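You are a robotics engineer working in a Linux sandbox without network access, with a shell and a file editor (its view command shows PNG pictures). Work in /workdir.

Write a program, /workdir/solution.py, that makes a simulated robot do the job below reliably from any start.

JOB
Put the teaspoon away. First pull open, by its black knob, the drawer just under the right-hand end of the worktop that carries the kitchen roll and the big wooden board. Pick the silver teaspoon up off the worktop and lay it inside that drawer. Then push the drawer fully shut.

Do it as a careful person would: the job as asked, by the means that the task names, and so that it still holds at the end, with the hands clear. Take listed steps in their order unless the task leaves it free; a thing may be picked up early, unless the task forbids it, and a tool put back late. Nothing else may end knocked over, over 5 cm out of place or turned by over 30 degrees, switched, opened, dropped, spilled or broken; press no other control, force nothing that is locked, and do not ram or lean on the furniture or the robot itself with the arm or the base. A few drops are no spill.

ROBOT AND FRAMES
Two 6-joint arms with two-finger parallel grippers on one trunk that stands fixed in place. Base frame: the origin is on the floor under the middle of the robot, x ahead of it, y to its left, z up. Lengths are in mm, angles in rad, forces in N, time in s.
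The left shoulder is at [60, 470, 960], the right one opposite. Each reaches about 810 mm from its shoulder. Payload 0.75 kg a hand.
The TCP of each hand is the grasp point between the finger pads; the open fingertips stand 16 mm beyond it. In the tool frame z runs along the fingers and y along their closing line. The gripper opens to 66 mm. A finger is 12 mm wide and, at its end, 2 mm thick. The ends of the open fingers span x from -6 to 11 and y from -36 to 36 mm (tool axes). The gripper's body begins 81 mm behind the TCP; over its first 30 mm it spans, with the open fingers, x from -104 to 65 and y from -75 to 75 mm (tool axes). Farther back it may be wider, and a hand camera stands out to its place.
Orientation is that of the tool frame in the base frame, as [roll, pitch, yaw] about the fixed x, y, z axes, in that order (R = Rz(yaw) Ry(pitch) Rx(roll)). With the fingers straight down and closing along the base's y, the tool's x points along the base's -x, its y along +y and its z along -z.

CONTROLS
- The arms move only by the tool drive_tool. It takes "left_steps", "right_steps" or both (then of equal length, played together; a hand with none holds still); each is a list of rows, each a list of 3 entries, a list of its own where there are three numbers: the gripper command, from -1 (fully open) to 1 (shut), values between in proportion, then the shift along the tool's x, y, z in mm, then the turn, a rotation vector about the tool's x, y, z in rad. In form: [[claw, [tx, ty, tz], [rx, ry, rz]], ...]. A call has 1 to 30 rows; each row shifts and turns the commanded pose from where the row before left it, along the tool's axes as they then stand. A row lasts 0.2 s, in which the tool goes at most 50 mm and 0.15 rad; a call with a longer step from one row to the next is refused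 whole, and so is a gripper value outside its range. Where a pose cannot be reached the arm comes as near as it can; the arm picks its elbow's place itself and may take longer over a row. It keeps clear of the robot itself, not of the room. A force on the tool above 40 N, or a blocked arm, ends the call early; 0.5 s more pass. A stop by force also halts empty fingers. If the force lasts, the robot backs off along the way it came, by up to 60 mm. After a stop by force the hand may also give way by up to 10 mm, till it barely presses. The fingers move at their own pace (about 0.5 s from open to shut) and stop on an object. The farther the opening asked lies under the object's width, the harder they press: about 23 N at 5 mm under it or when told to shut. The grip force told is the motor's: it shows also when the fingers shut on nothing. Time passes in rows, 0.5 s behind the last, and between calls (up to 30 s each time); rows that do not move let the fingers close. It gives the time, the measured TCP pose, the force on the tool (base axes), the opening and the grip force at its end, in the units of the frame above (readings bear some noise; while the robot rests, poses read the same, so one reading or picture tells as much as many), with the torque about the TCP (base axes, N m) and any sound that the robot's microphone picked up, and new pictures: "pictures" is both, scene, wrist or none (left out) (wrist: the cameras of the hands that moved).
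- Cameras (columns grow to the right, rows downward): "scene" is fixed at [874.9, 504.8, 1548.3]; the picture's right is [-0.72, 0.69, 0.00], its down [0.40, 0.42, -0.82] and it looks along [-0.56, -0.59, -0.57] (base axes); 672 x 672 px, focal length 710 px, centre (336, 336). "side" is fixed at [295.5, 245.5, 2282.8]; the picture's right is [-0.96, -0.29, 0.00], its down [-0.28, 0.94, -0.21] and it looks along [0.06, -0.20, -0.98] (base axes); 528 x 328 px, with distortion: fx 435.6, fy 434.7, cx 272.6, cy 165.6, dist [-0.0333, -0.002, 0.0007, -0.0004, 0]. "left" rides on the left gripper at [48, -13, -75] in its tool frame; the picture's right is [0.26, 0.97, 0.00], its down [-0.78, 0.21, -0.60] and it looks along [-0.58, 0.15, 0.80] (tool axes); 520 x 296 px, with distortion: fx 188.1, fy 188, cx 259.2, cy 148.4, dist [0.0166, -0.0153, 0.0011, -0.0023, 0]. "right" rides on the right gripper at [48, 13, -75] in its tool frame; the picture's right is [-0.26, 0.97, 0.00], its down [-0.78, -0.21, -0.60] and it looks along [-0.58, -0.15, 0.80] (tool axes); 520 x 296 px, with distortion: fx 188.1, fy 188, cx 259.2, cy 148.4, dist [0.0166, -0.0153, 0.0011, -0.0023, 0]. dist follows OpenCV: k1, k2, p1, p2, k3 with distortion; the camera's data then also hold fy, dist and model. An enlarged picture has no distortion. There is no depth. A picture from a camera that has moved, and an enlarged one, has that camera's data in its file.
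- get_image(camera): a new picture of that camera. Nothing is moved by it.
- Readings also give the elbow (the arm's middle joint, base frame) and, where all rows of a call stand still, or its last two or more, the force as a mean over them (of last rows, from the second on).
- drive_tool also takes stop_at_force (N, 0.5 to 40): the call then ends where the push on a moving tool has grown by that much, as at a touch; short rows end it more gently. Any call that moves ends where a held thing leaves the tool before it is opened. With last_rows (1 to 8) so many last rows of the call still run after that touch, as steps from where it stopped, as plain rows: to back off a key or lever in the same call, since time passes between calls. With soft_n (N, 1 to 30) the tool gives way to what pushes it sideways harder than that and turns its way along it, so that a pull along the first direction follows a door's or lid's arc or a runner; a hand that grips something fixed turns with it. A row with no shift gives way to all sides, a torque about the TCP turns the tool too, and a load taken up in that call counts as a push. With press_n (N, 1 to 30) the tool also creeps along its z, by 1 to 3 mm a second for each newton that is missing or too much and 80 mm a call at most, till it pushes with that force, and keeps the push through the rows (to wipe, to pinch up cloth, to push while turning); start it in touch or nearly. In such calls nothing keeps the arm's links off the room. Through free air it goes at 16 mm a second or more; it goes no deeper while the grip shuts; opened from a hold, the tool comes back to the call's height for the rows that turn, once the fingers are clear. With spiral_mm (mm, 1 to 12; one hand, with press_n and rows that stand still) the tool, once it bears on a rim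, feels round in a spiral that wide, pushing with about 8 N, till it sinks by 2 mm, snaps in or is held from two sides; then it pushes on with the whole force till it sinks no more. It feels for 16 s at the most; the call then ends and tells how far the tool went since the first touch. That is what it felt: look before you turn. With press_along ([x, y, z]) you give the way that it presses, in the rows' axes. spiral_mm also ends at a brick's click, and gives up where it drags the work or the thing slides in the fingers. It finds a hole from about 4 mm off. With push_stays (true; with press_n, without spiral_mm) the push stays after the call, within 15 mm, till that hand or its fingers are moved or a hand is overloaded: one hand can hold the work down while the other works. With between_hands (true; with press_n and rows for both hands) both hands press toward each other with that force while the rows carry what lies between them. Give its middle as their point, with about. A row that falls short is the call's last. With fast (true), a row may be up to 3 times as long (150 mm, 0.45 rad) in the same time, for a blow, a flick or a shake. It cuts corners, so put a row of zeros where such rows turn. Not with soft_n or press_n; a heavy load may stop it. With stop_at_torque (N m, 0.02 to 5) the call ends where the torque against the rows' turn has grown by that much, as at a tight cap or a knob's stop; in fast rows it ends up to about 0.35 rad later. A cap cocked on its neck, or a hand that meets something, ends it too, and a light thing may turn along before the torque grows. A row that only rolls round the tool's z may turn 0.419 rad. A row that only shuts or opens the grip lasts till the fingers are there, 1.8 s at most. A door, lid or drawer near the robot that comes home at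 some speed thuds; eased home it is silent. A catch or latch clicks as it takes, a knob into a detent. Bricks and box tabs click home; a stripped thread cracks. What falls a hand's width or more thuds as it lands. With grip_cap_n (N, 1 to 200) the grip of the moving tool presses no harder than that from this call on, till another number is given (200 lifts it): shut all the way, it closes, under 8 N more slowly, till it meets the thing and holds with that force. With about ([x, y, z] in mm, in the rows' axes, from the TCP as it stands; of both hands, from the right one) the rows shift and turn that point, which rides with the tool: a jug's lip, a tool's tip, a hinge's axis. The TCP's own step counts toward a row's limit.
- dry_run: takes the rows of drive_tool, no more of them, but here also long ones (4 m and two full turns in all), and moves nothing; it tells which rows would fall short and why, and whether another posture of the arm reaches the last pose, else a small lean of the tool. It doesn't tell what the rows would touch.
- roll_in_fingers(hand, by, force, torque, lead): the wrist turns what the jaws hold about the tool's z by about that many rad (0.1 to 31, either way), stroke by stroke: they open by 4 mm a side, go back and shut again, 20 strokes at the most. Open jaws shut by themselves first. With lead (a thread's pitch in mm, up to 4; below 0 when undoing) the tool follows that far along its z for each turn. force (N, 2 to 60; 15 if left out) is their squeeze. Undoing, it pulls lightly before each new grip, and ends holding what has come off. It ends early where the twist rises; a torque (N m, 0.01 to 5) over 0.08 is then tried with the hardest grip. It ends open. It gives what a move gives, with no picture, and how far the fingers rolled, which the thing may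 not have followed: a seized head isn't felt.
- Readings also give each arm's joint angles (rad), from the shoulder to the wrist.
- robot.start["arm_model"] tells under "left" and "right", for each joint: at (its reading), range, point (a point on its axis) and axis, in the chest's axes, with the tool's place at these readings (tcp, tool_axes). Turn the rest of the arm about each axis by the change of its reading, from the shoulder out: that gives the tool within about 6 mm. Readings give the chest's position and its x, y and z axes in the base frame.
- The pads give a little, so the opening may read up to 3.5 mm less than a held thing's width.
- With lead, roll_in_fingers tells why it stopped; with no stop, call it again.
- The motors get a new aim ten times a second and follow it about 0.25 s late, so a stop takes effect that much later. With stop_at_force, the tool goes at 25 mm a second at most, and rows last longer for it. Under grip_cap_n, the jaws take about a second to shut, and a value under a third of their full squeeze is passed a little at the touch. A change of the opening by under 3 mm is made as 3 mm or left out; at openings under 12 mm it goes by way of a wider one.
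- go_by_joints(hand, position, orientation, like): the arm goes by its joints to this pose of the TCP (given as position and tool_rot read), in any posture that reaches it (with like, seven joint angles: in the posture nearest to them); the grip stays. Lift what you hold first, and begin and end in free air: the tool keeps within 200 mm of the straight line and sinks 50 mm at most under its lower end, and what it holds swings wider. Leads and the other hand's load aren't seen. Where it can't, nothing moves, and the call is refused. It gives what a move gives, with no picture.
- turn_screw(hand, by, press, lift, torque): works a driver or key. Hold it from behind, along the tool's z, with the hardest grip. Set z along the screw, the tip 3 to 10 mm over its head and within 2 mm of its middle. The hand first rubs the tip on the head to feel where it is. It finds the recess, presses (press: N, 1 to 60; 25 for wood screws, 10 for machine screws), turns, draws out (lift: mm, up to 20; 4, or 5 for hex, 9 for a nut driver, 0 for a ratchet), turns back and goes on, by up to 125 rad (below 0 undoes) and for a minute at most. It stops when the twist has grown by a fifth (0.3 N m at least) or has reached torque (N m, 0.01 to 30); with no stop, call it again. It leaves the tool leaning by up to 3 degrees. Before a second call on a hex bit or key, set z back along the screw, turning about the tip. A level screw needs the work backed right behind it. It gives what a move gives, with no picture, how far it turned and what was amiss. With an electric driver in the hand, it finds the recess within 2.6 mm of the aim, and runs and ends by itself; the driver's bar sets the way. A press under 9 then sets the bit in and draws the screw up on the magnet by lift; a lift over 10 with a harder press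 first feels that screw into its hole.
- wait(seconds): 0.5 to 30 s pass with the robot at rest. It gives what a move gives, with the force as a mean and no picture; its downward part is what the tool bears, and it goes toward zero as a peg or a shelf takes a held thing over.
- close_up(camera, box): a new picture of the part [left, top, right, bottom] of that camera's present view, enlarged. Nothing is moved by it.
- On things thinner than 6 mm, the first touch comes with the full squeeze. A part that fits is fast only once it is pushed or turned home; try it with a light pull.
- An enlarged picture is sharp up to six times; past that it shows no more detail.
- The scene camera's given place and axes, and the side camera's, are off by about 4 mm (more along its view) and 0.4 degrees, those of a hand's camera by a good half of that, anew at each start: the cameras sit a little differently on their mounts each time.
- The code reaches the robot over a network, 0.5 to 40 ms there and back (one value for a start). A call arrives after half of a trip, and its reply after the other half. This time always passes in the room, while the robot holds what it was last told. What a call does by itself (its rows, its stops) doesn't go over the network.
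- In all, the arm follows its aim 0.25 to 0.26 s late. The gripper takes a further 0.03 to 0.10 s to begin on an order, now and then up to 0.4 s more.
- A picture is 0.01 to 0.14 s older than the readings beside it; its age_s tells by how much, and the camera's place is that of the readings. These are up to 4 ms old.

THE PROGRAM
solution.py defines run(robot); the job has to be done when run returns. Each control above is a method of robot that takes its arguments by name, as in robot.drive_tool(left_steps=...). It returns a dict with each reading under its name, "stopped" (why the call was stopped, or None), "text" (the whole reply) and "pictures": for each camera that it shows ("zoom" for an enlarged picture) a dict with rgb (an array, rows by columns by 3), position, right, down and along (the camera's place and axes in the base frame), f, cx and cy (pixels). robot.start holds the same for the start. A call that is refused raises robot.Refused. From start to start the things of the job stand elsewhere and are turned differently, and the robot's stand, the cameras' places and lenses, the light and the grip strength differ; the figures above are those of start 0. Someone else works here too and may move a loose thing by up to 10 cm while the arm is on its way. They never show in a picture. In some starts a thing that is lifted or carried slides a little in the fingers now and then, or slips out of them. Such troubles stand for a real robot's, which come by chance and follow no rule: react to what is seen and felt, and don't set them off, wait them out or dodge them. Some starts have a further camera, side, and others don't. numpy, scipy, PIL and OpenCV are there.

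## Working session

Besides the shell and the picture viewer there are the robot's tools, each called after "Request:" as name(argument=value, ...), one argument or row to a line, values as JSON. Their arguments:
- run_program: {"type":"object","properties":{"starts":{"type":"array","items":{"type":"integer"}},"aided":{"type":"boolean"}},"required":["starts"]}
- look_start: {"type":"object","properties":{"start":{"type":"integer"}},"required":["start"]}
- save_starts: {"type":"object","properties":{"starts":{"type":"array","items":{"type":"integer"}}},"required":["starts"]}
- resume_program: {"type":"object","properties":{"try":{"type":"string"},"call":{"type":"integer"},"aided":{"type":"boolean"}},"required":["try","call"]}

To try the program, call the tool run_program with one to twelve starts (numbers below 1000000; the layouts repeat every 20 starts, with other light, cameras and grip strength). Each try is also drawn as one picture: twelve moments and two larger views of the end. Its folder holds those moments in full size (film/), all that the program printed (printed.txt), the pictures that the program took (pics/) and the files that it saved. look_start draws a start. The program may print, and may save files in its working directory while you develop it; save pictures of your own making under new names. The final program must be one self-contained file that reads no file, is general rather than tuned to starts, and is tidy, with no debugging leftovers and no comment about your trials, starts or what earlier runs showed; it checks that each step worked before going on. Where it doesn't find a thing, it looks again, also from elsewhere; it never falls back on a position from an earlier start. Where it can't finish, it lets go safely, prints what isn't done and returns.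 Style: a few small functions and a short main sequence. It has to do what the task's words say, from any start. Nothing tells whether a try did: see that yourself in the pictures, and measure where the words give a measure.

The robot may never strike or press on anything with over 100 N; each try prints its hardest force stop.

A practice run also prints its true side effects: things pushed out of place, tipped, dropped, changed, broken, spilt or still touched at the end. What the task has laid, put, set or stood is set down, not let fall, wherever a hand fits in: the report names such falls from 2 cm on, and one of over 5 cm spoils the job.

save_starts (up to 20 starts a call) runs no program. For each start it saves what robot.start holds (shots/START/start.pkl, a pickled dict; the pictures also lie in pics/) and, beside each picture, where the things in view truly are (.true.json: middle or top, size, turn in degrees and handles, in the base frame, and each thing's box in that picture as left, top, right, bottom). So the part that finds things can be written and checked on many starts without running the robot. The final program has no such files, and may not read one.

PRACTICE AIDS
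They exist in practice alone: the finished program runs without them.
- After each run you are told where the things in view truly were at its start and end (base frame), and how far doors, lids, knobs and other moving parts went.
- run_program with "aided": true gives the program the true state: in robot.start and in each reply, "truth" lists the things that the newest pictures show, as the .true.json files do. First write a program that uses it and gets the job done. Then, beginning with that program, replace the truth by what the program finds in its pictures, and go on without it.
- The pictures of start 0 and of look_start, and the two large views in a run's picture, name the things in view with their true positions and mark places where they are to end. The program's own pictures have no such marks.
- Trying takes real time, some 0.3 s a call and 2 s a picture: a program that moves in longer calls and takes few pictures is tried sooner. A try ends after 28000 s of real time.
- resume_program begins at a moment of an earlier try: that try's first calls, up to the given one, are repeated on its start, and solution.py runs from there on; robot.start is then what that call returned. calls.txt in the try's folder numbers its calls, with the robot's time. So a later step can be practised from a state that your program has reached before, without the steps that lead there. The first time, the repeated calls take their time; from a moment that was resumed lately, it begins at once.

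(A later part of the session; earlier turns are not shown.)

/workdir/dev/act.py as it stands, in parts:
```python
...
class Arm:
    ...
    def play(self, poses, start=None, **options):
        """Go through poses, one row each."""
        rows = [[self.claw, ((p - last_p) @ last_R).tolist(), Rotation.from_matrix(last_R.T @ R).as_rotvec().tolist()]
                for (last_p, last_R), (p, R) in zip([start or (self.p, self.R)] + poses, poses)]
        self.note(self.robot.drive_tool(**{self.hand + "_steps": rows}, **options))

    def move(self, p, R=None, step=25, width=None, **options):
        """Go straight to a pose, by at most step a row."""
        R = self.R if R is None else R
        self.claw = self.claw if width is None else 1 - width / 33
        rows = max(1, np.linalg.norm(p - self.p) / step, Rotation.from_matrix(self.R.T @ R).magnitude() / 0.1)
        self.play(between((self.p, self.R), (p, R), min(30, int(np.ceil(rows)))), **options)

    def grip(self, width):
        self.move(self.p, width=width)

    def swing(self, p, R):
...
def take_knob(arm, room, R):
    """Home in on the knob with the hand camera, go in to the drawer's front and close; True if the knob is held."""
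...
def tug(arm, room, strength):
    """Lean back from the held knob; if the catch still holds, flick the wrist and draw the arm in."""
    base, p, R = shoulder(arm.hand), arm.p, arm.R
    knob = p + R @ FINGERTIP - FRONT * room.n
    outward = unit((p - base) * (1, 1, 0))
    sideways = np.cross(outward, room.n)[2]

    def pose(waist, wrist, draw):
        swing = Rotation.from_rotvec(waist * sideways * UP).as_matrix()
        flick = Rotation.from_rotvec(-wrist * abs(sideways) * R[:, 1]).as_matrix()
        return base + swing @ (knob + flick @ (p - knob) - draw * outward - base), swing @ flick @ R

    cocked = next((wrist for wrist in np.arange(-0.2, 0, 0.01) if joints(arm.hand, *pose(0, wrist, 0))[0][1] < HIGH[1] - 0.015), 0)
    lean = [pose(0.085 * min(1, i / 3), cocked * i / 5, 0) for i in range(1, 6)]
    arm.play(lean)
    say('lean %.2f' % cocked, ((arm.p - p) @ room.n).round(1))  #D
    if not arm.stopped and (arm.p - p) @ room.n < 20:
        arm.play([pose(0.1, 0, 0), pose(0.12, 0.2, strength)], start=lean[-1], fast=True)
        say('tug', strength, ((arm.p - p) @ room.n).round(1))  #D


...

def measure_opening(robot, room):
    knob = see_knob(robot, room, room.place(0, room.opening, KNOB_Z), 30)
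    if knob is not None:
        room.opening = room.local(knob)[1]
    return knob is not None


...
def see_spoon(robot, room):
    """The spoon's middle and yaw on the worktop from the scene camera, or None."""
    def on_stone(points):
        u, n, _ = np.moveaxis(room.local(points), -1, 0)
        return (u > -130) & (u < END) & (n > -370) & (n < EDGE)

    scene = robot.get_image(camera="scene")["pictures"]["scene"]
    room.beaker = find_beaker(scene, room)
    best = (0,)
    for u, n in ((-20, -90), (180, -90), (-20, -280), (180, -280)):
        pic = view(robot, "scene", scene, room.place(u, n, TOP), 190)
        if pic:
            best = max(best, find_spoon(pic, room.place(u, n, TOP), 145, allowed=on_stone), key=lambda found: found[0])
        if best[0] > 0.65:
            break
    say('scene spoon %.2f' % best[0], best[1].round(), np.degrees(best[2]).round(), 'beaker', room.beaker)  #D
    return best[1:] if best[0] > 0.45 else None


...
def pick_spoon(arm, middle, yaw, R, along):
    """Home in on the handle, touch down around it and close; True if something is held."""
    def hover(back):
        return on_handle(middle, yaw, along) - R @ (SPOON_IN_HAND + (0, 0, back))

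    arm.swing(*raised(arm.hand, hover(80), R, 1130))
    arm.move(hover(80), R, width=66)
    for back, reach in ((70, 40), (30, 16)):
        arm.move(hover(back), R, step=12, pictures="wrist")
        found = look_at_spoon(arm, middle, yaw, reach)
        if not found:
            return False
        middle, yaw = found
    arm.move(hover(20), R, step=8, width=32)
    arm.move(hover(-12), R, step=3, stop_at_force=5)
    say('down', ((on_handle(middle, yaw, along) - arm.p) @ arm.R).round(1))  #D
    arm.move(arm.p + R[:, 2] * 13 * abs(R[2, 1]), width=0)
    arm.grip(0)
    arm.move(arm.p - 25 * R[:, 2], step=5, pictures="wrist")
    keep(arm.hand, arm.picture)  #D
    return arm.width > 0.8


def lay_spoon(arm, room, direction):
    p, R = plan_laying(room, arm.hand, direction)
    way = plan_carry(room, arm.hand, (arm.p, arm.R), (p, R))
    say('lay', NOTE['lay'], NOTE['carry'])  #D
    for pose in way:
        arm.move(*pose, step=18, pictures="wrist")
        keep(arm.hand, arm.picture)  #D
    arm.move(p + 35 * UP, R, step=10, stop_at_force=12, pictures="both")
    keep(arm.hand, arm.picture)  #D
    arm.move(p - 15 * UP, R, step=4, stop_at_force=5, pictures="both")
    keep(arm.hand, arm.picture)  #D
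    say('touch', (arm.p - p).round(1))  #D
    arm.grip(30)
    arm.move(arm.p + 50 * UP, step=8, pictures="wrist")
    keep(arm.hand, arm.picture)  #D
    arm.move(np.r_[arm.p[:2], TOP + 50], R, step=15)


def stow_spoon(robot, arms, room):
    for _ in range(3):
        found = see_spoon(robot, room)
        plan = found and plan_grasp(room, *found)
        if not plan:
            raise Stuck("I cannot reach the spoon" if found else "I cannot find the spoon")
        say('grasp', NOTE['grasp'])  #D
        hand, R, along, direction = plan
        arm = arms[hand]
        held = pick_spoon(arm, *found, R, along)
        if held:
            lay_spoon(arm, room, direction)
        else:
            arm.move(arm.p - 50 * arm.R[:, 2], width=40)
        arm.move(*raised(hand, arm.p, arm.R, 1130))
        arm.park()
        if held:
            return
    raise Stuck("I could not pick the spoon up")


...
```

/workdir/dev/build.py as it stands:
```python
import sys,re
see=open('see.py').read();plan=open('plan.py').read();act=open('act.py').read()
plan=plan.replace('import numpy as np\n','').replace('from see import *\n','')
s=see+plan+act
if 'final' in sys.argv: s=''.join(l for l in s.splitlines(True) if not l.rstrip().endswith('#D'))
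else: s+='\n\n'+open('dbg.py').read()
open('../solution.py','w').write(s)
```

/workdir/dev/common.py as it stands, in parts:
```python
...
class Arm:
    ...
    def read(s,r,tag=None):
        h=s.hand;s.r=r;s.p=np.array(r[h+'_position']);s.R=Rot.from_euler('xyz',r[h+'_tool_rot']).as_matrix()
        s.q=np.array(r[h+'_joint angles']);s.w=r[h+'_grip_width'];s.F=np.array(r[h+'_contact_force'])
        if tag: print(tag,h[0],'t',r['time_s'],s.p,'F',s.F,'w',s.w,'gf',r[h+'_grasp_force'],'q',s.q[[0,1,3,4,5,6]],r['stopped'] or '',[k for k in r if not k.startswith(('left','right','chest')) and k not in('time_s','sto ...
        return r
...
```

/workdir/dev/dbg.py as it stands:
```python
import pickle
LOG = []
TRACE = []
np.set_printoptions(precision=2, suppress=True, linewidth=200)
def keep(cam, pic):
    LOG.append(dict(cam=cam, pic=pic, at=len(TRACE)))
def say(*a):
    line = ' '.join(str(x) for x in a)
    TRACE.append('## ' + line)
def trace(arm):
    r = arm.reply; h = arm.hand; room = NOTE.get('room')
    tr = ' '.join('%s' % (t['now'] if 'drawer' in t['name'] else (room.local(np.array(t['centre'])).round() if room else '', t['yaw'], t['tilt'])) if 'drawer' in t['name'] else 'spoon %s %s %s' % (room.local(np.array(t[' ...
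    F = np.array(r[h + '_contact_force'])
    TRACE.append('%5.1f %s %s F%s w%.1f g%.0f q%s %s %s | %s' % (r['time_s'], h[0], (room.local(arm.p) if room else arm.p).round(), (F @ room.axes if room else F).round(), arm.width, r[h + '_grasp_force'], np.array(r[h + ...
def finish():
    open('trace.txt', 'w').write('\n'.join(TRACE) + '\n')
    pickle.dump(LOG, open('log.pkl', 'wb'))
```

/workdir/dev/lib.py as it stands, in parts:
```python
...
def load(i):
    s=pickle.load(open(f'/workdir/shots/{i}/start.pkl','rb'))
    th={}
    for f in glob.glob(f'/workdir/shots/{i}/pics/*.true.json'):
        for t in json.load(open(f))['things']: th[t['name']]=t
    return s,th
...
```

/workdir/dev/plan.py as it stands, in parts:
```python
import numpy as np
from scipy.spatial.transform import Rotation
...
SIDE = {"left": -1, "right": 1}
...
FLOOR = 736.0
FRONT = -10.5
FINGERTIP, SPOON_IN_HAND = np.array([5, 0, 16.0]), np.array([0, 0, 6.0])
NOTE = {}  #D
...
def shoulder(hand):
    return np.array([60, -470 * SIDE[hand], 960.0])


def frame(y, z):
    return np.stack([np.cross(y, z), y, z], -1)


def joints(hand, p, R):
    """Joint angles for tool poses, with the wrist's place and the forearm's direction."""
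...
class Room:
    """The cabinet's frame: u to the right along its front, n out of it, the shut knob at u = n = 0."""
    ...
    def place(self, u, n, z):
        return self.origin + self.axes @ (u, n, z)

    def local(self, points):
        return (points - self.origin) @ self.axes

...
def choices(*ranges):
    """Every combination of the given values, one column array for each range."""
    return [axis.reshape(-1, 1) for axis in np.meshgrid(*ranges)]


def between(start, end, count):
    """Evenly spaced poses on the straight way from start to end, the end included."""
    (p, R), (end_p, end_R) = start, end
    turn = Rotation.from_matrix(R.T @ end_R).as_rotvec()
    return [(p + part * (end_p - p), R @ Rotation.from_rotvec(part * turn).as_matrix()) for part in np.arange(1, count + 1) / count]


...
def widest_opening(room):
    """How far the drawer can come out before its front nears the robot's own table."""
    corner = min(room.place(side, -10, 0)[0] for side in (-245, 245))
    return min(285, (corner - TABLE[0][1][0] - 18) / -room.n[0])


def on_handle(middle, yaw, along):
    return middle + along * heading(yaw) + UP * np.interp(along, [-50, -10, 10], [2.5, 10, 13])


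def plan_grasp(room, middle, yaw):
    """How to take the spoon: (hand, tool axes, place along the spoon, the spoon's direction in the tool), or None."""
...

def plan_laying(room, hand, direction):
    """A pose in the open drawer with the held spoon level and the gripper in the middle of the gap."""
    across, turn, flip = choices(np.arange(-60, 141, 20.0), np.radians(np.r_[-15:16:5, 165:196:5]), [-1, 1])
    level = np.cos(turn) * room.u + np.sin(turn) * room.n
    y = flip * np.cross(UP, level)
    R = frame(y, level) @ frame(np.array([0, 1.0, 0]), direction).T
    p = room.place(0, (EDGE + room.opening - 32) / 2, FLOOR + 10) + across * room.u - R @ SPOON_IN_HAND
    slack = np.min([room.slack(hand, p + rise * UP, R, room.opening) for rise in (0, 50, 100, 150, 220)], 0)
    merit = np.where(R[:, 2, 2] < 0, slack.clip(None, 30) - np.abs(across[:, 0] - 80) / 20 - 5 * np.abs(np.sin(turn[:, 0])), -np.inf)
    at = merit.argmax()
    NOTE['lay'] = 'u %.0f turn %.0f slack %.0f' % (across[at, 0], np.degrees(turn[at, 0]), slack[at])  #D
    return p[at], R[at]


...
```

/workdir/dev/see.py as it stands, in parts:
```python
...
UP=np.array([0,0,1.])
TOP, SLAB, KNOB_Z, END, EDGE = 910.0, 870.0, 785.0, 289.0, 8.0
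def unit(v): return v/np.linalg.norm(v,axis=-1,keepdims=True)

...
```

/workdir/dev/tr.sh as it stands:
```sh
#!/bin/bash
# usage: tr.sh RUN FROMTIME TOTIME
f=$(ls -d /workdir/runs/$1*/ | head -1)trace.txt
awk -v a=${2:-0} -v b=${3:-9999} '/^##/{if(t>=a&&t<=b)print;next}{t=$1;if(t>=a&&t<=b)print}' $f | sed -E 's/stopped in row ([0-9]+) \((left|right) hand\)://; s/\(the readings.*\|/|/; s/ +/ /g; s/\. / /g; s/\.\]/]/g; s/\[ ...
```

Request:
resume_program(
  try="029_start0",
  call=68,
  aided=true,
)

```text
start 0: the program ran to its end; ended at 126 s after 13 calls; force stops 2, the hardest at 47 N; side effects: none; picture: runs/030_start0/film.png
truly, at the start (base frame, mm): cutlery drawer middle [745.0, -272.0, 763.0], slid to 0.0 (shut 0.0, open 410.0); teaspoon middle [598.0, -169.0, 917.0], turned 12.0 degrees; magnetic planner middle [-40.0, -988.0, 1070.0], turned 135.0 degrees
truly, at the end (base frame, mm): cutlery drawer middle [546.0, -72.0, 763.0], slid to 282.3 (shut 0.0, open 410.0); teaspoon middle [476.0, -69.0, 743.0], turned 12.0 degrees; far1 drawer top [597.0, -123.0, 736.0], turned -135.0 degrees; fork middle [611.0, -14.0, 747.0], turned -106.0 degrees; spoon middle [644.0, -245.0, 745.0], turned -121.0 degrees; toddler beaker middle [525.0, -355.0, 953.0], turned -135.0 degrees; cereal cupboard door middle [612.0, -138.0, 410.0], turned to 0.0 degrees (shut 0.0, open 100.0)
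truly, parts that move: cutlery drawer slides from 0 (shut) to 410 (open) mm: 0 at the start, 0 to 282.3 on the way, 282.3 at the end; cereal cupboard door turns from 0 (shut) to 100 (open) degrees: 0 at the start, 0 to 0 on the way, 0 at the end
time_s: 107.3
left_position: [200.0, 613.5, 1105.8]
left_tool_rot: [-3.141, -0.018, -2.342]
left_contact_force: [1.9, 1.0, -1.3]
left_mean force: [2.32, 1.12, -0.76]
left_wrist_torque: [0.11, -0.04, 0.02]
left_grip_width: 54.4
left_grasp_force: 0.2
left_joint angles: [-0.798, -0.499, 0.0, 1.89, 0.0, 1.768, 0.0]
left_elbow: [-4.0, 405.1, 1251.9]
right_position: [580.2, -175.3, 941.9]
right_tool_rot: [3.131, 0.269, -2.


time_s: 120.2
left_position: [200.0, 613.5, 1106.7]
left_tool_rot: [3.141, -0.014, -2.342]
left_contact_force: [0.7, 0.9, -1.1]
left_mean force: [0.73, 0.45, -1.34]
left_wrist_torque: [0.06, -0.06, 0.01]
left_grip_width: 54.4
left_grasp_force: 0.1
left_joint angles: [-0.798, -0.501, 0.0, 1.888, 0.0, 1.77, 0.0]
left_elbow: [-3.9, 403.9, 1251.9]
right_position: [458.8, -69.6, 782.1]
right_tool_rot: [3.135, 0.271, -2.93
```

```bash
cd /workdir/dev; ./tr.sh 030; cat /workdir/runs/030_start0/calls.txt | tail -14
```

```text
106.2 l [200 614 1106] F[3 1 -1] w54.4 g0 q[-0.8 -0.5 1.89 0 1.77 0 ] | 282.3 spoon 12.0 0
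106.2 r [580 -176 949] F[7 4 7] w31.6 g0 q[0.54 0.74 0.82 -0.08 1.32 0.35] | 282.3 spoon 12.0 0
107.3 r [49 -31 942] F[-7 -3 5] w31.6 g0 q[0.54 0.74 0.85 -0.08 1.29 0.35] | 282.3 spoon [32 -39 917] 12.0 0
108.5 r [49 -31 934] F[-7 -3 6] w31.6 g0 q[0.54 0.74 0.87 -0.08 1.27 0.35] | 282.3 spoon [32 -39 917] 12.0 0
109.6 r [49 -31 928] F[-10 -2 9] w31.6 g0 q[0.54 0.74 0.89 -0.08 1.24 0.35] | 282.3 spoon [32 -39 917] 12.0 0
110.7 r [48 -32 927] F[-16 -4 12] w6.3 g22 q[0.54 0.74 0.9 -0.08 1.24 0.35] | 282.3 spoon [34 -42 918] 13.0 9
112.5 r [50 -30 962] F[24 7 -7] w6.3 g23 q[0.54 0.74 0.77 -0.08 1.37 0.34] | 282.3 spoon [35 -41 953] 13.0 9
114.9 r [59 128 943] F[-28 1 2] w6.3 g22 q[0.84 0.65 1.01 -0.16 1.3 0.65] | 282.3 spoon [45 118 933] 13.0 8
118.0 r [54 129 816] F[-1 0 5] w6.3 g23 q[0.84 0.76 1.26 -0.2 0.87 0.74] | 282.3 spoon [39 118 807] 11.0 9
119.1 r [60 129 788] F[9 -1 4] w6.3 g23 q[0.84 0.81 1.27 -0.2 0.85 0.75] | 282.3 spoon [45 119 779] 12.0 8
120.2 r [60 130 782] F[1 1 5] w6.3 g23 q[0.84 0.81 1.27 -0.2 0.84 0.75] | 282.3 spoon [45 119 773] 12.0 8
121.4 r [60 130 774] F[0 -0 5] w6.3 g23 q[0.84 0.83 1.27 -0.21 0.83 0.75] | 282.3 spoon [45 119 765] 12.0 8
122.5 r [60 130 767] F[-0 -0 6] w6.3 g23 q[0.84 0.84 1.27 -0.21 0.81 0.76] | 282.3 spoon [45 119 758] 12.0 8
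123.4 r [59 130 767] F[-4 1 5] w30.3 g0 q[0.84 0.84 1.27 -0.21 0.81 0.76] | 282.3 spoon [47 118 743] 12.0 13
125.5 r [68 129 799] F[2 -1 -8] w30.3 g0 q[0.84 0.79 1.25 -0.19 0.93 0.73] | 282.3 spoon [47 118 743] 12.0 13
68 106.2 s drive_tool
69 107.3 s drive_tool
70 108.5 s drive_tool
71 109.6 s drive_tool
72 110.7 s drive_tool
73 112.5 s drive_tool
74 114.9 s drive_tool
75 118.0 s drive_tool
76 119.1 s drive_tool
77 120.2 s drive_tool
78 121.4 s drive_tool
79 122.5 s drive_tool
80 123.4 s drive_tool
81 125.5 s drive_tool
```

```bash
cd /workdir/dev; cat > t24.py <<'E'
from lib import *
from plan import *
import lib,time
BK=pickle.load(open('beakers.pkl','rb'))
for i in range(20):
    s,th=load(i);k,n,u=lib.frame(th);room=Room(k,n);room.beaker=BK[i];room.opening=widest_opening(room)
    sp=th['teaspoon'];c=np.array([*sp['centre'][:2],910.]);yaw=np.radians(sp['yaw']);r=plan_grasp(room,c,yaw)
    print(i,k[:2].round(),'spoon',room.local(c)[:2].round(),'yaw',round(sp['yaw']),'d',[int(np.linalg.norm(c-shoulder(h))) for h in SIDE],'bk',None if BK[i] is None else BK[i].round(),NOTE['grasp'] if r else None)
E
python3 t24.py; grep -h "press\|creep\|push" /workdir/runs/030_start0/printed.txt | head
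```

```text
0 [ 593. -119.] spoon [ 32. -39.] yaw 12 d [836, 618] bk [ 213. -112.] right along -12 slack 30 lean,aside,skew,tilt,pitch [ 15. -15.   0.   1.  15.]
1 [ 593. -119.] spoon [ -0. -58.] yaw -109 d [853, 654] bk [ 215. -117.] right along 0 slack 32 lean,aside,skew,tilt,pitch [ 30.  30. -10.  -2. -30.]
2 [ 628. -366.] spoon [  52. -113.] yaw 118 d [1133, 613] bk [ 254. -190.] right along 0 slack 28 lean,aside,skew,tilt,pitch [ 18. -30.   0.   9. -15.]
3 [557. -13.] spoon [  81. -182.] yaw -14 d [879, 631] bk [ 181. -188.] right along -25 slack 7 lean,aside,skew,tilt,pitch [ 24. -45.   0.  -2.  24.]
4 [553.  35.] spoon [ -67. -253.] yaw -113 d [833, 941] bk [ 217. -280.] None
5 [557. -83.] spoon [  46. -124.] yaw -77 d [871, 615] bk [ 216. -142.] right along 0 slack 32 lean,aside,skew,tilt,pitch [18. 15.  0. 16. -8.]
6 [557. -83.] spoon [-29. -42.] yaw 160 d [785, 666] bk [ 162. -190.] right along 0 slack 27 lean,aside,skew,tilt,pitch [ 33. -30.  20.   3. -33.]
7 [ 628. -225.] spoon [-22. -50.] yaw 170 d [947, 660] bk [ 211. -113.] right along 0 slack 36 lean,aside,skew,tilt,pitch [ 33. -30.   0.  -0. -33.]
8 [557. -83.] spoon [122. -81.] yaw 114 d [841, 529] bk [ 184. -195.] right along 0 slack 30 lean,aside,skew,tilt,pitch [  0. -45.   0.  -0.   0.]
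9 [628. -83.] spoon [  4. -30.] yaw -140 d [824, 691] bk [ 245. -190.] right along 0 slack 31 lean,aside,skew,tilt,pitch [ 36.   0. -10.   1. -36.]
10 [557. -83.] spoon [ 68. -62.] yaw -75 d [813, 576] bk [ 157. -191.] right along 0 slack 29 lean,aside,skew,tilt,pitch [ 9. 15.  0. -8. -5.]
11 [ 593. -119.] spoon [ 98. -74.] yaw -165 d [879, 567] bk [ 155. -190.] right along 0 slack 29 lean,aside,skew,tilt,pitch [ 12. -45.   0.  -7. -10.]
12 [ 522. -119.] spoon [  -7. -134.] yaw -39 d [882, 621] bk [ 214. -134.] right along -12 slack 31 lean,aside,skew,tilt,pitch [ 24. -45.   0.   8.  23.]
13 [557. -83.] spoon [  45. -218.] yaw -90 d [965, 652] bk [ 214. -326.] right along 0 slack 37 lean,aside,skew,tilt,pitch [ 27.  15.   0. -23. -14.]
14 [ 557. -154.] spoon [  10. -154.] yaw -102 d [953, 633] bk [ 215. -158.] right along 0 slack 35 lean,aside,skew,tilt,pitch [ 30.  45. -10.  -3. -30.]
15 [ 557. -154.] spoon [-21. -64.] yaw 139 d [861, 627] bk [ 182. -193.] right along 0 slack 27 lean,aside,skew,tilt,pitch [ 21. -30.   0.  13. -16.]
16 [ 522. -119.] spoon [ 40. -66.] yaw -80 d [820, 555] bk [ 215. -288.] right along 0 slack 32 lean,aside,skew,tilt,pitch [ 6. 30.  0. -4. -5.]
17 [557. -83.] spoon [  23. -185.] yaw -31 d [931, 659] bk [ 135. -191.] right along -25 slack 18 lean,aside,skew,tilt,pitch [ 39. -45. -10.  14.  37.]
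18 [ 557. -225.] spoon [ 161. -219.] yaw 37 d [1105, 540] bk [ 215. -319.] right along 0 slack 28 lean,aside,skew,tilt,pitch [ 15. -45.   0. -15.   1.]
19 [557. -83.] spoon [-30. -28.] yaw 28 d [771, 665] bk [ 146. -193.] right along -12 slack 36 lean,aside,skew,tilt,pitch [ 27. -15.   0.  -4.  27.]
```

```bash
cd /workdir/dev; python3 - <<'E'
s=open('act.py').read()

s=s.replace('''    def grip(self, width):
        self.move(self.p, width=width)
''','''    def settle(self, p, R=None, **options):
        """Go to a pose, then make up for what the joints' friction held back."""
        self.move(p, R, step=options.pop("step", 15))
        self.move(p, R, step=8, **options)

    def grip(self, width):
        self.move(self.p, width=width)

    def touch_down(self):
        """Sink slowly until the fingertips bear lightly on something; True if they do."""
        for rows in (16, 6, 6, 6):
            height = self.p[2]
            self.play([(self.p, self.R)] * rows, press_n=2, press_along=(-UP @ self.R).tolist())
            if height - self.p[2] < 4:
                return True
        return False
''')

a=s.index("    if not arm.stopped and (arm.p - p) @ room.n < 20:");b=s.index('def measure_opening')
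s=s[:a]+'''    if not arm.stopped and (arm.p - p) @ room.n < FREE:
        arm.play([pose(0.1, 0, 0), pose(0.12, 0.2, strength)], start=lean[-1], fast=True)
        say('tug', strength, ((arm.p - p) @ room.n).round(1))  #D
    if arm.stopped and arm.width > 20 and (arm.p - p) @ room.n > 6:
        arm.move(arm.p + 49 * room.n, step=50)
        say('follow', ((arm.p - p) @ room.n).round(1))  #D


def pull(arm, room, R, goal):
    """Take the knob and draw it out to the goal; where the catch holds, take it anew and tug harder."""
    for strength in (16, 22, 28, 28):
        if not take_knob(arm, room, R):
            return
        shut = arm.p - room.opening * room.n
        if room.opening < FREE:
            tug(arm, room, strength)
        if arm.width > 20 and (arm.p - shut) @ room.n > FREE:
            arm.move(arm.p + (goal - (arm.p - shut) @ room.n) * room.n, R, step=12, soft_n=8)
            room.opening = (arm.p - shut) @ room.n
            say('pull', room.opening.round(1))  #D
            return
        arm.grip(54)
        arm.move(shut + (room.opening + 25) * room.n, R, step=12, pictures="wrist")


'''+s[b:]

a=s.index("    arm.move(hover(20), R, step=8, width=32)");b=s.index('def stow_spoon')
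s=s[:a]+'''    arm.move(hover(20), R, step=8, width=32)
    arm.move(hover(12), R, step=8)
    arm.touch_down()
    say('down', ((on_handle(middle, yaw, along) - arm.p) @ arm.R).round(1))  #D
    arm.move(arm.p + R[:, 2] * 13 * abs(R[2, 1]), width=0)
    arm.grip(0)
    arm.settle(arm.p - 30 * R[:, 2], step=6, pictures="wrist")
    keep(arm.hand, arm.picture)  #D
    return arm.width > 0.8


def lay_spoon(arm, room, direction):
    *way, (p, R) = plan_laying(room, arm.hand, (arm.p, arm.R), direction)
    say('lay', NOTE['lay'])  #D
    for pose in way:
        arm.settle(*pose, pictures="wrist")
        keep(arm.hand, arm.picture)  #D
    arm.settle(p + 25 * UP, R, step=10, pictures="both")
    keep(arm.hand, arm.picture)  #D
    arm.touch_down()
    say('touch', ((arm.p - p) @ room.axes).round(1))  #D
    arm.grip(30)
    arm.settle(arm.p + 50 * UP, step=8, pictures="wrist")
    keep(arm.hand, arm.picture)  #D
    arm.move(np.r_[arm.p[:2], TOP + 60], R, step=15)


'''+s[b:]
s=s.replace("    scene = robot.get_image(camera=\"scene\")[\"pictures\"][\"scene\"]\n","    reply = robot.get_image(camera=\"scene\")\n    scene = reply[\"pictures\"][\"scene\"]\n    keep('scene', scene); say('others', [(t['name'], (room.local(np.array(t['centre'])) - (0, room.opening, 0)).round()[:2], t['yaw']) for t in reply.get('truth') or [] if t['name'] in ('fork', 'spoon', 'knife')])  #D\n")
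open('act.py','w').write(s)

s=open('plan.py').read()
s=s.replace("FRONT = -10.5\n","FRONT, FREE = -10.5, 20.0\n")
a=s.index('def plan_laying')
s=s[:a]+'''def plan_rest(room, hand, direction, way_round):
    """A pose in the open drawer with the held spoon level and the gripper in the middle of the gap: (merit, pose)."""
    across, turn, flip = choices(np.arange(-60, 141, 20.0), way_round + np.radians(np.arange(-15, 16, 5)), [-1, 1])
    level = np.cos(turn) * room.u + np.sin(turn) * room.n
    R = frame(flip * np.cross(UP, level), level) @ frame(np.array([0, 1.0, 0]), direction).T
    p = room.place(0, (EDGE + room.opening - 32) / 2, FLOOR + 10) + across * room.u - R @ SPOON_IN_HAND
    slack = np.min([room.slack(hand, p + rise * UP, R, room.opening) for rise in (0, 50, 100, 150, 220)], 0)
    merit = np.where(R[:, 2, 2] < 0, slack.clip(None, 30) - np.abs(across[:, 0] - 80) / 20 - 5 * np.abs(np.sin(turn[:, 0])), -np.inf)
    at = merit.argmax()
    NOTE['rest'] = 'u %.0f turn %.0f slack %.0f' % (across[at, 0], np.degrees(turn[at, 0]), slack[at])  #D
    return merit[at], (p[at], R[at])


def plan_laying(room, hand, start, direction):
    """The lowest clear way from over the worktop to the spoon's rest in the drawer, as a list of poses to pass."""
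    best = (-np.inf, None)
    for way_round in (0, np.pi):
        rest_merit, end = plan_rest(room, hand, direction, way_round)
        turning = [start] + between(start, end, 2)
        for height, inward, turned in np.hstack(choices(TOP + np.array([55, 80, 120, 170]), [0, 40, 80], [0, 1, 2])):
            lifted = np.r_[start[0][:2], height] - inward * unit((start[0] - shoulder(hand)) * (1, 1, 0))
            over = np.r_[end[0][:2], height]
            way = [(lifted, start[1]), (over, turning[turned][1]), (over, end[1])]
            p, R = map(np.array, zip(*[pose for a, b in zip([start] + way, way) for pose in between(a, b, 10)]))
            slack = room.slack(hand, p, R, room.opening).min()
            merit = min(slack, 22) + rest_merit - (height - TOP) / 20 - inward / 40 + turned / 2
            merit -= 2 * Rotation.from_matrix(start[1].T @ end[1]).magnitude()
            if merit > best[0]:  #D
                NOTE['lay'] = NOTE['rest'] + ' | h %.0f in %.0f turned %d slack %.0f rot %.1f' % (height - TOP, inward, turned, slack, Rotation.from_matrix(start[1].T @ end[1]).magnitude())  #D
            best = max(best, (merit, way + [end]), key=lambda found: found[0])
    return best[1]
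'''
open('plan.py','w').write(s)
E
cat > t25.py <<'E'
from lib import *
from plan import *
import lib,time
BK=pickle.load(open('beakers.pkl','rb'))
for i in range(20):
    s,th=load(i);k,n,u=lib.frame(th);room=Room(k,n);room.beaker=BK[i];room.opening=widest_opening(room);t=time.time()
    sp=th['teaspoon'];c=np.array([*sp['centre'][:2],910.]);yaw=np.radians(sp['yaw']);r=plan_grasp(room,c,yaw)
    if not r: print(i,s['chest position']);continue
    h,R,along,d=r;p=on_handle(c,yaw,along)-R@SPOON_IN_HAND
    way=plan_laying(room,h,(p-30*R[:,2],R),d)
    print(i,NOTE['lay'],joints(h,*way[-1])[0].round(2),'%.1fs'%(time.time()-t),sep=' | ')
E
python3 t25.py; python3 build.py
```

```text
Traceback (most recent call last):
  File "/workdir/dev/t25.py", line 10, in <module>
    way=plan_laying(room,h,(p-30*R[:,2],R),d)
  File "/workdir/dev/plan.py", line 213, in plan_laying
    way = [(lifted, start[1]), (over, turning[turned][1]), (over, end[1])]
                                      ~~~~~~~^^^^^^^^
TypeError: list indices must be integers or slices, not numpy.float64
```

```bash
cd /workdir/dev; sed -i 's/in np.hstack(choices(TOP + np.array(\[55, 80, 120, 170\]), \[0, 40, 80\], \[0, 1, 2\])):/in itertools.product(TOP + np.array([55, 80, 120, 170]), (0, 40, 80), (0, 1, 2)):/; s/^import numpy as np/import itertools\nimport numpy as np/' plan.py; python3 t25.py; python3 build.py
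```

```text
0 | u 80 turn 180 slack 47 | h 55 in 0 turned 2 slack 34 rot 0.6 | [ 0.79  0.79  1.44 -0.    0.65  0.  ] | 3.2s
1 | u 80 turn -10 slack 35 | h 55 in 0 turned 2 slack 34 rot 0.1 | [ 0.75  0.72  1.69  0.44  0.25 -0.61] | 1.9s
2 | u 80 turn 180 slack 47 | h 55 in 0 turned 2 slack 32 rot 1.3 | [ 0.37  0.79  1.45 -0.12  1.16  2.79] | 1.7s
3 | u 80 turn 180 slack 47 | h 80 in 0 turned 2 slack 19 rot 1.0 | [ 0.98  0.9   1.26 -0.15  0.58  0.3 ] | 1.5s
4 [-0.1, -0.1, 959.8]
5 | u 120 turn 180 slack 41 | h 55 in 0 turned 2 slack 32 rot 2.1 | [0.88 0.92 1.16 0.02 1.21 0.09] | 1.4s
6 | u 80 turn 10 slack 35 | h 55 in 0 turned 2 slack 31 rot 0.6 | [ 0.95  0.72  1.7  -0.83  0.25  1.1 ] | 1.4s
7 | u 80 turn -10 slack 35 | h 55 in 0 turned 2 slack 40 rot 1.1 | [ 0.49  0.65  1.88  1.22  0.27 -1.62] | 1.5s
8 | u 100 turn 180 slack 47 | h 55 in 0 turned 2 slack 42 rot 1.2 | [0.89 0.88 1.22 0.   1.04 0.1 ] | 1.4s
9 | u 80 turn 10 slack 32 | h 55 in 0 turned 2 slack 42 rot 0.1 | [ 0.83  0.82  1.52 -0.61  0.23  0.78] | 1.4s
10 | u 80 turn 0 slack 47 | h 55 in 0 turned 2 slack 42 rot 1.1 | [ 0.88  0.89  1.2  -0.01  0.97  0.1 ] | 1.4s
11 | u 80 turn 0 slack 47 | h 55 in 0 turned 2 slack 54 rot 0.5 | [ 0.79  0.83  1.33 -0.    0.81  0.  ] | 1.4s
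12 | u 80 turn 180 slack 24 | h 55 in 0 turned 2 slack 31 rot 1.5 | [ 0.85  0.63  1.82 -0.09  0.3   0.15] | 1.4s
13 | u 80 turn 0 slack 47 | h 55 in 0 turned 2 slack 39 rot 0.9 | [ 0.89  0.8   1.41 -0.04  0.68  0.14] | 1.5s
14 | u 60 turn -15 slack 30 | h 55 in 0 turned 2 slack 33 rot 0.1 | [ 0.73  0.66  1.82  0.76  0.23 -1.03] | 1.5s
15 | u 80 turn 0 slack 47 | h 55 in 0 turned 2 slack 27 rot 1.5 | [ 0.79  0.66  1.73 -0.    0.47  0.01] | 1.5s
16 | u 80 turn 0 slack 24 | h 55 in 0 turned 2 slack 51 rot 1.0 | [ 0.84  0.74  1.51 -0.01  0.81  0.06] | 1.5s
17 | u 60 turn 190 slack 32 | h 55 in 0 turned 2 slack 29 rot 1.3 | [ 0.95  0.76  1.65 -1.08  0.23  1.35] | 1.5s
18 | u 80 turn 180 slack 47 | h 55 in 0 turned 2 slack 55 rot 0.3 | [ 0.68  0.65  1.7   0.    0.77 -0.11] | 1.5s
19 | u 80 turn 180 slack 47 | h 55 in 0 turned 2 slack 37 rot 0.3 | [ 0.9   0.73  1.63 -0.17  0.32  0.26] | 1.5s
```

Request:
run_program(
  starts=[1,2,3],
  aided=true,
)

```text
start 1: the program ran to its end; ended at 178 s after 98 calls; force stops 1, the hardest at 40 N; side effects: none; picture: runs/031_start1/film.png
truly, at the start (base frame, mm): cutlery drawer middle [745.0, -272.0, 763.0], slid to 0.0 (shut 0.0, open 410.0); teaspoon middle [634.0, -160.0, 917.0], turned -109.0 degrees; magnetic planner middle [-40.0, -988.0, 1070.0], turned 135.0 degrees
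truly, at the end (base frame, mm): cutlery drawer middle [745.0, -272.0, 763.0], slid to 0.0 (shut 0.0, open 410.0); teaspoon middle [700.0, -230.0, 743.0], turned -153.0 degrees; toddler beaker middle [524.0, -354.0, 953.0], turned -135.0 degrees; magnetic planner middle [-40.0, -988.0, 1070.0], turned 135.0 degrees
truly, parts that move: cutlery drawer slides from 0 (shut) to 410 (open) mm: 0 at the start, 0 to 271.1 on the way, 0 at the end; cereal cupboard door turns from 0 (shut) to 100 (open) degrees: 0 at the start, 0 to 0 on the way, 0 at the end

start 2: the program ran to its end; ended at 118 s after 66 calls; force stops 0; side effects: none; picture: runs/031_start2/film.png
truly, at the start (base frame, mm): cutlery drawer middle [781.0, -519.0, 763.0], slid to 0.0 (shut 0.0, open 410.0); teaspoon middle [671.0, -483.0, 917.0], turned 118.0 degrees; toddler beaker middle [588.0, -684.0, 953.0], turned -135.0 degrees
truly, at the end (base frame, mm): cutlery drawer middle [781.0, -519.0, 763.0], slid to 0.0 (shut 0.0, open 410.0); teaspoon middle [723.0, -547.0, 743.0], turned 29.0 degrees; toddler beaker middle [588.0, -684.0, 953.0], turned -135.0 degrees
truly, parts that move: cutlery drawer slides from 0 (shut) to 410 (open) mm: 0 at the start, 0 to 294.8 on the way, 0 at the end; cereal cupboard door turns from 0 (shut) to 100 (open) degrees: 0 at the start, 0 to 0 on the way, 0 at the end

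start 3: the program ran to its end; ended at 150 s after 93 calls; force stops 2, the hardest at 40 N; side effects: none; picture: runs/031_start3/film.png
truly, at the start (base frame, mm): cutlery drawer middle [710.0, -165.0, 763.0], slid to 0.0 (shut 0.0, open 410.0); teaspoon middle [628.0, -199.0, 917.0], turned -14.0 degrees; magnetic planner middle [-75.0, -882.0, 1070.0], turned 135.0 degrees
truly, at the end (base frame, mm): cutlery drawer middle [710.0, -165.0, 763.0], slid to 0.0 (shut 0.0, open 410.0); teaspoon middle [634.0, -153.0, 743.0], turned 48.0 degrees; magnetic planner middle [-75.0, -882.0, 1070.0], turned 135.0 degrees
truly, parts that move: cutlery drawer slides from 0 (shut) to 410 (open) mm: 0 at the start, 0 to 298.9 on the way, 0 at the end; cereal cupboard door turns from 0 (shut) to 100 (open) degrees: 0 at the start, 0 to 0 on the way, 0 at the end; utensil drawer slides from 0 (shut) to 410 (open) mm: 0 at the start, 0 to 0 on the way, 0 at the end
```

```bash
cd /workdir/dev; cat > sm.py <<'E'
import sys,glob,re
for d in sorted(glob.glob('/workdir/runs/%s*'%sys.argv[1]),key=lambda d:int(d.split('start')[1])):
    L=open(d+'/trace.txt').read().splitlines();out=[];last=''
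    for l in L:
        if not l.startswith('##'):
            last=l
            if 'STOP' in l and 'changed by' not in l: out.append('!'+re.sub(r'.*hand\): ','',l.split('STOP')[1])[:60].replace('the force on the tool passed its limit at','F').split('(')[0].split('|')[0].strip())
            continue
        l=re.sub(r'\s+',' ',l[3:]).replace('[ ','[').replace('. ',' ').replace('.]',']')
        tail=last.split('|')[-1].split()
        if l.startswith('hand knob'): 
            if out and out[-1].startswith('hk'): out[-1]+=' '+l.split()[2][2:]
            else: out.append('hk '+l.split()[2][2:])
        elif l.startswith('held'): out.append('w'+l.split()[1]+l.split('tool')[1])
        elif l.startswith(('lean','tug','follow','pull')): out.append(l+'/'+(tail[0] if tail else ''))
        elif l.startswith('scene knob'): out.append('sk '+' '.join(l.split()[2:5])+'/'+(tail[0] if tail else ''))
        elif l.startswith('hand spoon'): out.append('hs '+l.split()[2])
        elif l.startswith(('down','touch')): out.append(l+' '+re.sub(r'\s+',' ',re.search(r'F\[.*?\] w\S+',last).group(0)+' '+' '.join(tail[2:])))
        else: out.append(l.replace('lean,aside,skew,tilt,pitch ','').replace('stroke ',''))
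    print(d.split('/')[-1],' | '.join(out).replace('. ',' '),'\n')
E
python3 sm.py 031
```

```text
031_start1 sk 0.46 [-2.6 -1.1/0.0 | right 0->158 slack 24 [-36 15] | hk 43 42 47 48 47 | w25.7 [1.7 -8.4 8.6] | lean -0.14 3.2/2.5 | !F 40 N | tug 16 59.7/58.7 | follow 98.2/97.1 | pull 152.9/151.4 | sk 0.55 [-1.1 152.1/151.7 | left 152->285 slack 31 [33 15] | hk 42 41 50 | w26.6 [-2.6 -0.2 3.4] | pull 278.3/270.9 | sk 0.50 [-1.6 272.5/271.1 | others [] | scene spoon 0.83 [636 -171 910] 252.0 beaker [218.52 -116.57] | grasp right along 0 slack 30 [36 45 0 0 -36] | hs 0.69 | hs 0.66 | down [-2.2 2.1 13.3] F[18 7 2.] w31.6 [ -7 -47 917.] -109.0 0 | lay u 0 turn 0 slack 36 | h 55 in 40 turned 2 slack 28 rot 0.5 | touch [-1.8 -1.7 5.3] F[ 7 -0 7.] w1.9 [ -5 123 746.] -143.0 87 | left 273->91 slack 22 [21 24] | sk 0.51 [-0.6 85.6/85.3 | right 86->0 slack 21 [-24 21] | sk 0.46 [0 0/0.0 

031_start2 sk 0.48 [3.8 0.5/0.0 | right 0->285 slack 21 [-24 21] | hk 41 49 50 | w27.7 [5.3 -1 6.4] | lean -0.20 2.3/1.3 | tug 16 28.0/24.0 | pull 298.5/293.8 | sk 0.50 [-0.9 292.8/293.8 | others [] | scene spoon 0.79 [688 -487 910] 120.0 beaker [253.05 -192.32] | grasp right along 0 slack 27 [27 -45 10 2 -27] | hs 0.53 | hs 0.49 | down [2.9 -3.4 23.5] F[15 16 1.] w32.1 [ 61 -97 917.] 118.0 0 | lay u 80 turn 180 slack 49 | h 55 in 0 turned 2 slack 32 rot 1.5 | touch [2 0.1 3.3] F[11 5 9.] w2.1 [ 67 131 747.] 35.0 88 | right 293->0 slack 8 [-3 39] | sk 0.48 [-0.4 -0.4/0.0 

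031_start3 sk 0.35 [3.2 2.3/0.0 | left 0->285 slack 23 [33 15] | hk 37 36 39 41 | !F 40 N | w26.3 [0.2 3.3 7.6] | lean -0.20 0.0/0.2 | tug 16 12.4/12.4 | hk 41 38 35 34 42 | !F 40 N | w26.6 [-0.3 3.3 9.6] | lean -0.20 -0.1/0.4 | tug 22 18.7/18.9 | hk 44 37 36 36 40 | w26.3 [-3.5 3.5 6 ] | lean -0.20 -0.1/13.8 | tug 28 20.9/34.8 | pull 283.4/296.8 | sk 0.44 [1.3 296.4/297.2 | others [] | scene spoon 0.65 [630 -184 910] 344.0 beaker [179.6 -192.4] | grasp right along -12 slack 7 [24 -45 0 -1 24] | hs 0.66 | hs 0.49 | down [-0.8 -0.6 11.8] F[-5 -1 6.] w31.4 [ 95 -188 917.] -14.0 0 | lay u 80 turn 180 slack 51 | h 80 in 0 turned 2 slack 18 rot 1.1 | touch [-1.2 -0.6 3.5] F[11 -2 8.] w5.9 [ 58 142 743.] 48.0 6 | left 296->0 slack 20 [21 21] | sk 0.35 [0 0/0.0 
```

Request:
run_program(
  starts=[5,6,7,8,9,10,11,12],
  aided=true,
)

```text
start 5: the program ran to its end; ended at 311 s after 184 calls; force stops 40, the hardest at 86 N; side effects: none; picture: runs/032_start5/film.png
truly, at the start (base frame, mm): cutlery drawer middle [710.0, -236.0, 763.0], slid to 0.0 (shut 0.0, open 410.0); teaspoon middle [612.0, -203.0, 917.0], turned -77.0 degrees; magnetic planner middle [-75.0, -952.0, 1070.0], turned 135.0 degrees
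truly, at the end (base frame, mm): cutlery drawer middle [710.0, -236.0, 763.0], slid to 0.0 (shut 0.0, open 410.0); teaspoon middle [519.0, -210.0, 917.0], turned -69.0 degrees; toddler beaker middle [508.0, -339.0, 953.0], turned -135.0 degrees; magnetic planner middle [-75.0, -952.0, 1070.0], turned 135.0 degrees
truly, parts that move: cutlery drawer slides from 0 (shut) to 410 (open) mm: 0 at the start, 0 to 236.5 on the way, 0 at the end; cereal cupboard door turns from 0 (shut) to 100 (open) degrees: 0 at the start, 0 to 0 on the way, 0 at the end

start 6: the program ran to its end; ended at 124 s after 67 calls; force stops 0; side effects: none; picture: runs/032_start6/film.png
truly, at the start (base frame, mm): cutlery drawer middle [710.0, -236.0, 763.0], slid to 0.0 (shut 0.0, open 410.0); teaspoon middle [607.0, -92.0, 917.0], turned 160.0 degrees
truly, at the end (base frame, mm): cutlery drawer middle [710.0, -236.0, 763.0], slid to 0.0 (shut 0.0, open 410.0); teaspoon middle [607.0, -92.0, 917.0], turned 160.0 degrees; magnetic planner middle [-75.0, -952.0, 1070.0], turned 135.0 degrees
truly, parts that move: cutlery drawer slides from 0 (shut) to 410 (open) mm: 0 at the start, 0 to 0 on the way, 0 at the end; cereal cupboard door turns from 0 (shut) to 100 (open) degrees: 0 at the start, 0 to 0 on the way, 0 at the end
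Not done: the drawer did not open far enough

start 7: the program ran to its end; ended at 150 s after 84 calls; force stops 0; side effects: none; picture: runs/032_start7/film.png
truly, at the start (base frame, mm): cutlery drawer middle [781.0, -378.0, 763.0], slid to 0.0 (shut 0.0, open 410.0); teaspoon middle [679.0, -245.0, 917.0], turned 170.0 degrees; toddler beaker middle [556.0, -457.0, 953.0], turned -135.0 degrees
truly, at the end (base frame, mm): cutlery drawer middle [781.0, -378.0, 763.0], slid to 0.0 (shut 0.0, open 410.0); teaspoon middle [677.0, -403.0, 743.0], turned -103.0 degrees; toddler beaker middle [556.0, -457.0, 953.0], turned -135.0 degrees
truly, parts that move: cutlery drawer slides from 0 (shut) to 410 (open) mm: 0 at the start, 0 to 281.1 on the way, 0 at the end; cereal cupboard door turns from 0 (shut) to 100 (open) degrees: 0 at the start, 0 to 0 on the way, 0 at the end

start 8: the program ran to its end; ended at 164 s after 98 calls; force stops 2, the hardest at 40 N; side effects: none; picture: runs/032_start8/film.png
truly, at the start (base frame, mm): cutlery drawer middle [710.0, -236.0, 763.0], slid to 0.0 (shut 0.0, open 410.0); teaspoon middle [528.0, -227.0, 917.0], turned 114.0 degrees; toddler beaker middle [566.0, -353.0, 953.0], turned -135.0 degrees
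truly, at the end (base frame, mm): cutlery drawer middle [710.0, -236.0, 763.0], slid to 0.0 (shut 0.0, open 410.0); teaspoon middle [584.0, -255.0, 743.0], turned 43.0 degrees; magnetic planner middle [-76.0, -952.0, 1070.0], turned 135.0 degrees
truly, parts that move: cutlery drawer slides from 0 (shut) to 410 (open) mm: 0 at the start, 0 to 262.4 on the way, 0 at the end; cereal cupboard door turns from 0 (shut) to 100 (open) degrees: 0 at the start, 0 to 0 on the way, 0 at the end; utensil drawer slides from 0 (shut) to 410 (open) mm: 0 at the start, 0 to 0 on the way, 0 at the end

start 9: the program ran to its end; ended at 175 s after 99 calls; force stops 1, the hardest at 40 N; side effects: none; picture: runs/032_start9/film.png
truly, at the start (base frame, mm): cutlery drawer middle [781.0, -236.0, 763.0], slid to 0.0 (shut 0.0, open 410.0); teaspoon middle [647.0, -107.0, 917.0], turned -140.0 degrees; magnetic planner middle [-5.0, -952.0, 1070.0], turned 135.0 degrees; toddler beaker middle [595.0, -395.0, 953.0], turned -135.0 degrees
truly, at the end (base frame, mm): cutlery drawer middle [781.0, -236.0, 763.0], slid to 0.0 (shut 0.0, open 410.0); teaspoon middle [687.0, -238.0, 743.0], turned -131.0 degrees; magnetic planner middle [-5.0, -952.0, 1070.0], turned 135.0 degrees
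truly, parts that move: cutlery drawer slides from 0 (shut) to 410 (open) mm: 0 at the start, 0 to 275.6 on the way, 0 at the end; cereal cupboard door turns from 0 (shut) to 100 (open) degrees: 0 at the start, 0 to 0 on the way, 0 at the end

start 10: the program ran to its end; ended at 170 s after 107 calls; force stops 1, the hardest at 40 N; side effects: none; picture: runs/032_start10/film.png
truly, at the start (base frame, mm): cutlery drawer middle [710.0, -236.0, 763.0], slid to 0.0 (shut 0.0, open 410.0); teaspoon middle [553.0, -175.0, 917.0], turned -75.0 degrees; magnetic planner middle [-76.0, -952.0, 1070.0], turned 135.0 degrees
truly, at the end (base frame, mm): cutlery drawer middle [710.0, -236.0, 763.0], slid to 0.1 (shut 0.0, open 410.0); teaspoon middle [582.0, -244.0, 743.0], turned -154.0 degrees; magnetic planner middle [-76.0, -952.0, 1070.0], turned 135.0 degrees
truly, parts that move: cutlery drawer slides from 0 (shut) to 410 (open) mm: 0 at the start, 0 to 276.1 on the way, 0.1 at the end; cereal cupboard door turns from 0 (shut) to 100 (open) degrees: 0 at the start, 0 to 0 on the way, 0 at the end; utensil drawer slides from 0 (shut) to 410 (open) mm: 0 at the start, 0 to 0 on the way, 0 at the end

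start 11: the program ran to its end; ended at 171 s after 96 calls; force stops 0; side effects: none; picture: runs/032_start11/film.png
truly, at the start (base frame, mm): cutlery drawer middle [745.0, -272.0, 763.0], slid to 0.0 (shut 0.0, open 410.0); teaspoon middle [576.0, -240.0, 917.0], turned -165.0 degrees; magnetic planner middle [-40.0, -988.0, 1070.0], turned 135.0 degrees
truly, at the end (base frame, mm): cutlery drawer middle [745.0, -272.0, 763.0], slid to 0.0 (shut 0.0, open 410.0); teaspoon middle [639.0, -308.0, 743.0], turned -134.0 degrees; magnetic planner middle [-40.0, -988.0, 1070.0], turned 135.0 degrees
truly, parts that move: cutlery drawer slides from 0 (shut) to 410 (open) mm: 0 at the start, 0 to 273.3 on the way, 0 at the end; cereal cupboard door turns from 0 (shut) to 100 (open) degrees: 0 at the start, 0 to 0 on the way, 0 at the end

start 12: the program ran to its end; ended at 210 s after 117 calls; force stops 0; side effects: none; picture: runs/032_start12/film.png
truly, at the start (base frame, mm): cutlery drawer middle [675.0, -272.0, 763.0], slid to 0.0 (shut 0.0, open 410.0); teaspoon middle [622.0, -209.0, 917.0], turned -39.0 degrees; toddler beaker middle [467.0, -368.0, 953.0], turned -135.0 degrees
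truly, at the end (base frame, mm): cutlery drawer middle [675.0, -272.0, 763.0], slid to 0.0 (shut 0.0, open 410.0); teaspoon middle [575.0, -278.0, 743.0], turned 34.0 degrees; toddler beaker middle [467.0, -368.0, 953.0], turned -135.0 degrees
truly, parts that move: cutlery drawer slides from 0 (shut) to 410 (open) mm: 0 at the start, 0 to 237.8 on the way, 0 at the end; cereal cupboard door turns from 0 (shut) to 100 (open) degrees: 0 at the start, 0 to 0 on the way, 0 at the end; utensil drawer slides from 0 (shut) to 410 (open) mm: 0 at the start, 0 to 0 on the way, 0 at the end
```

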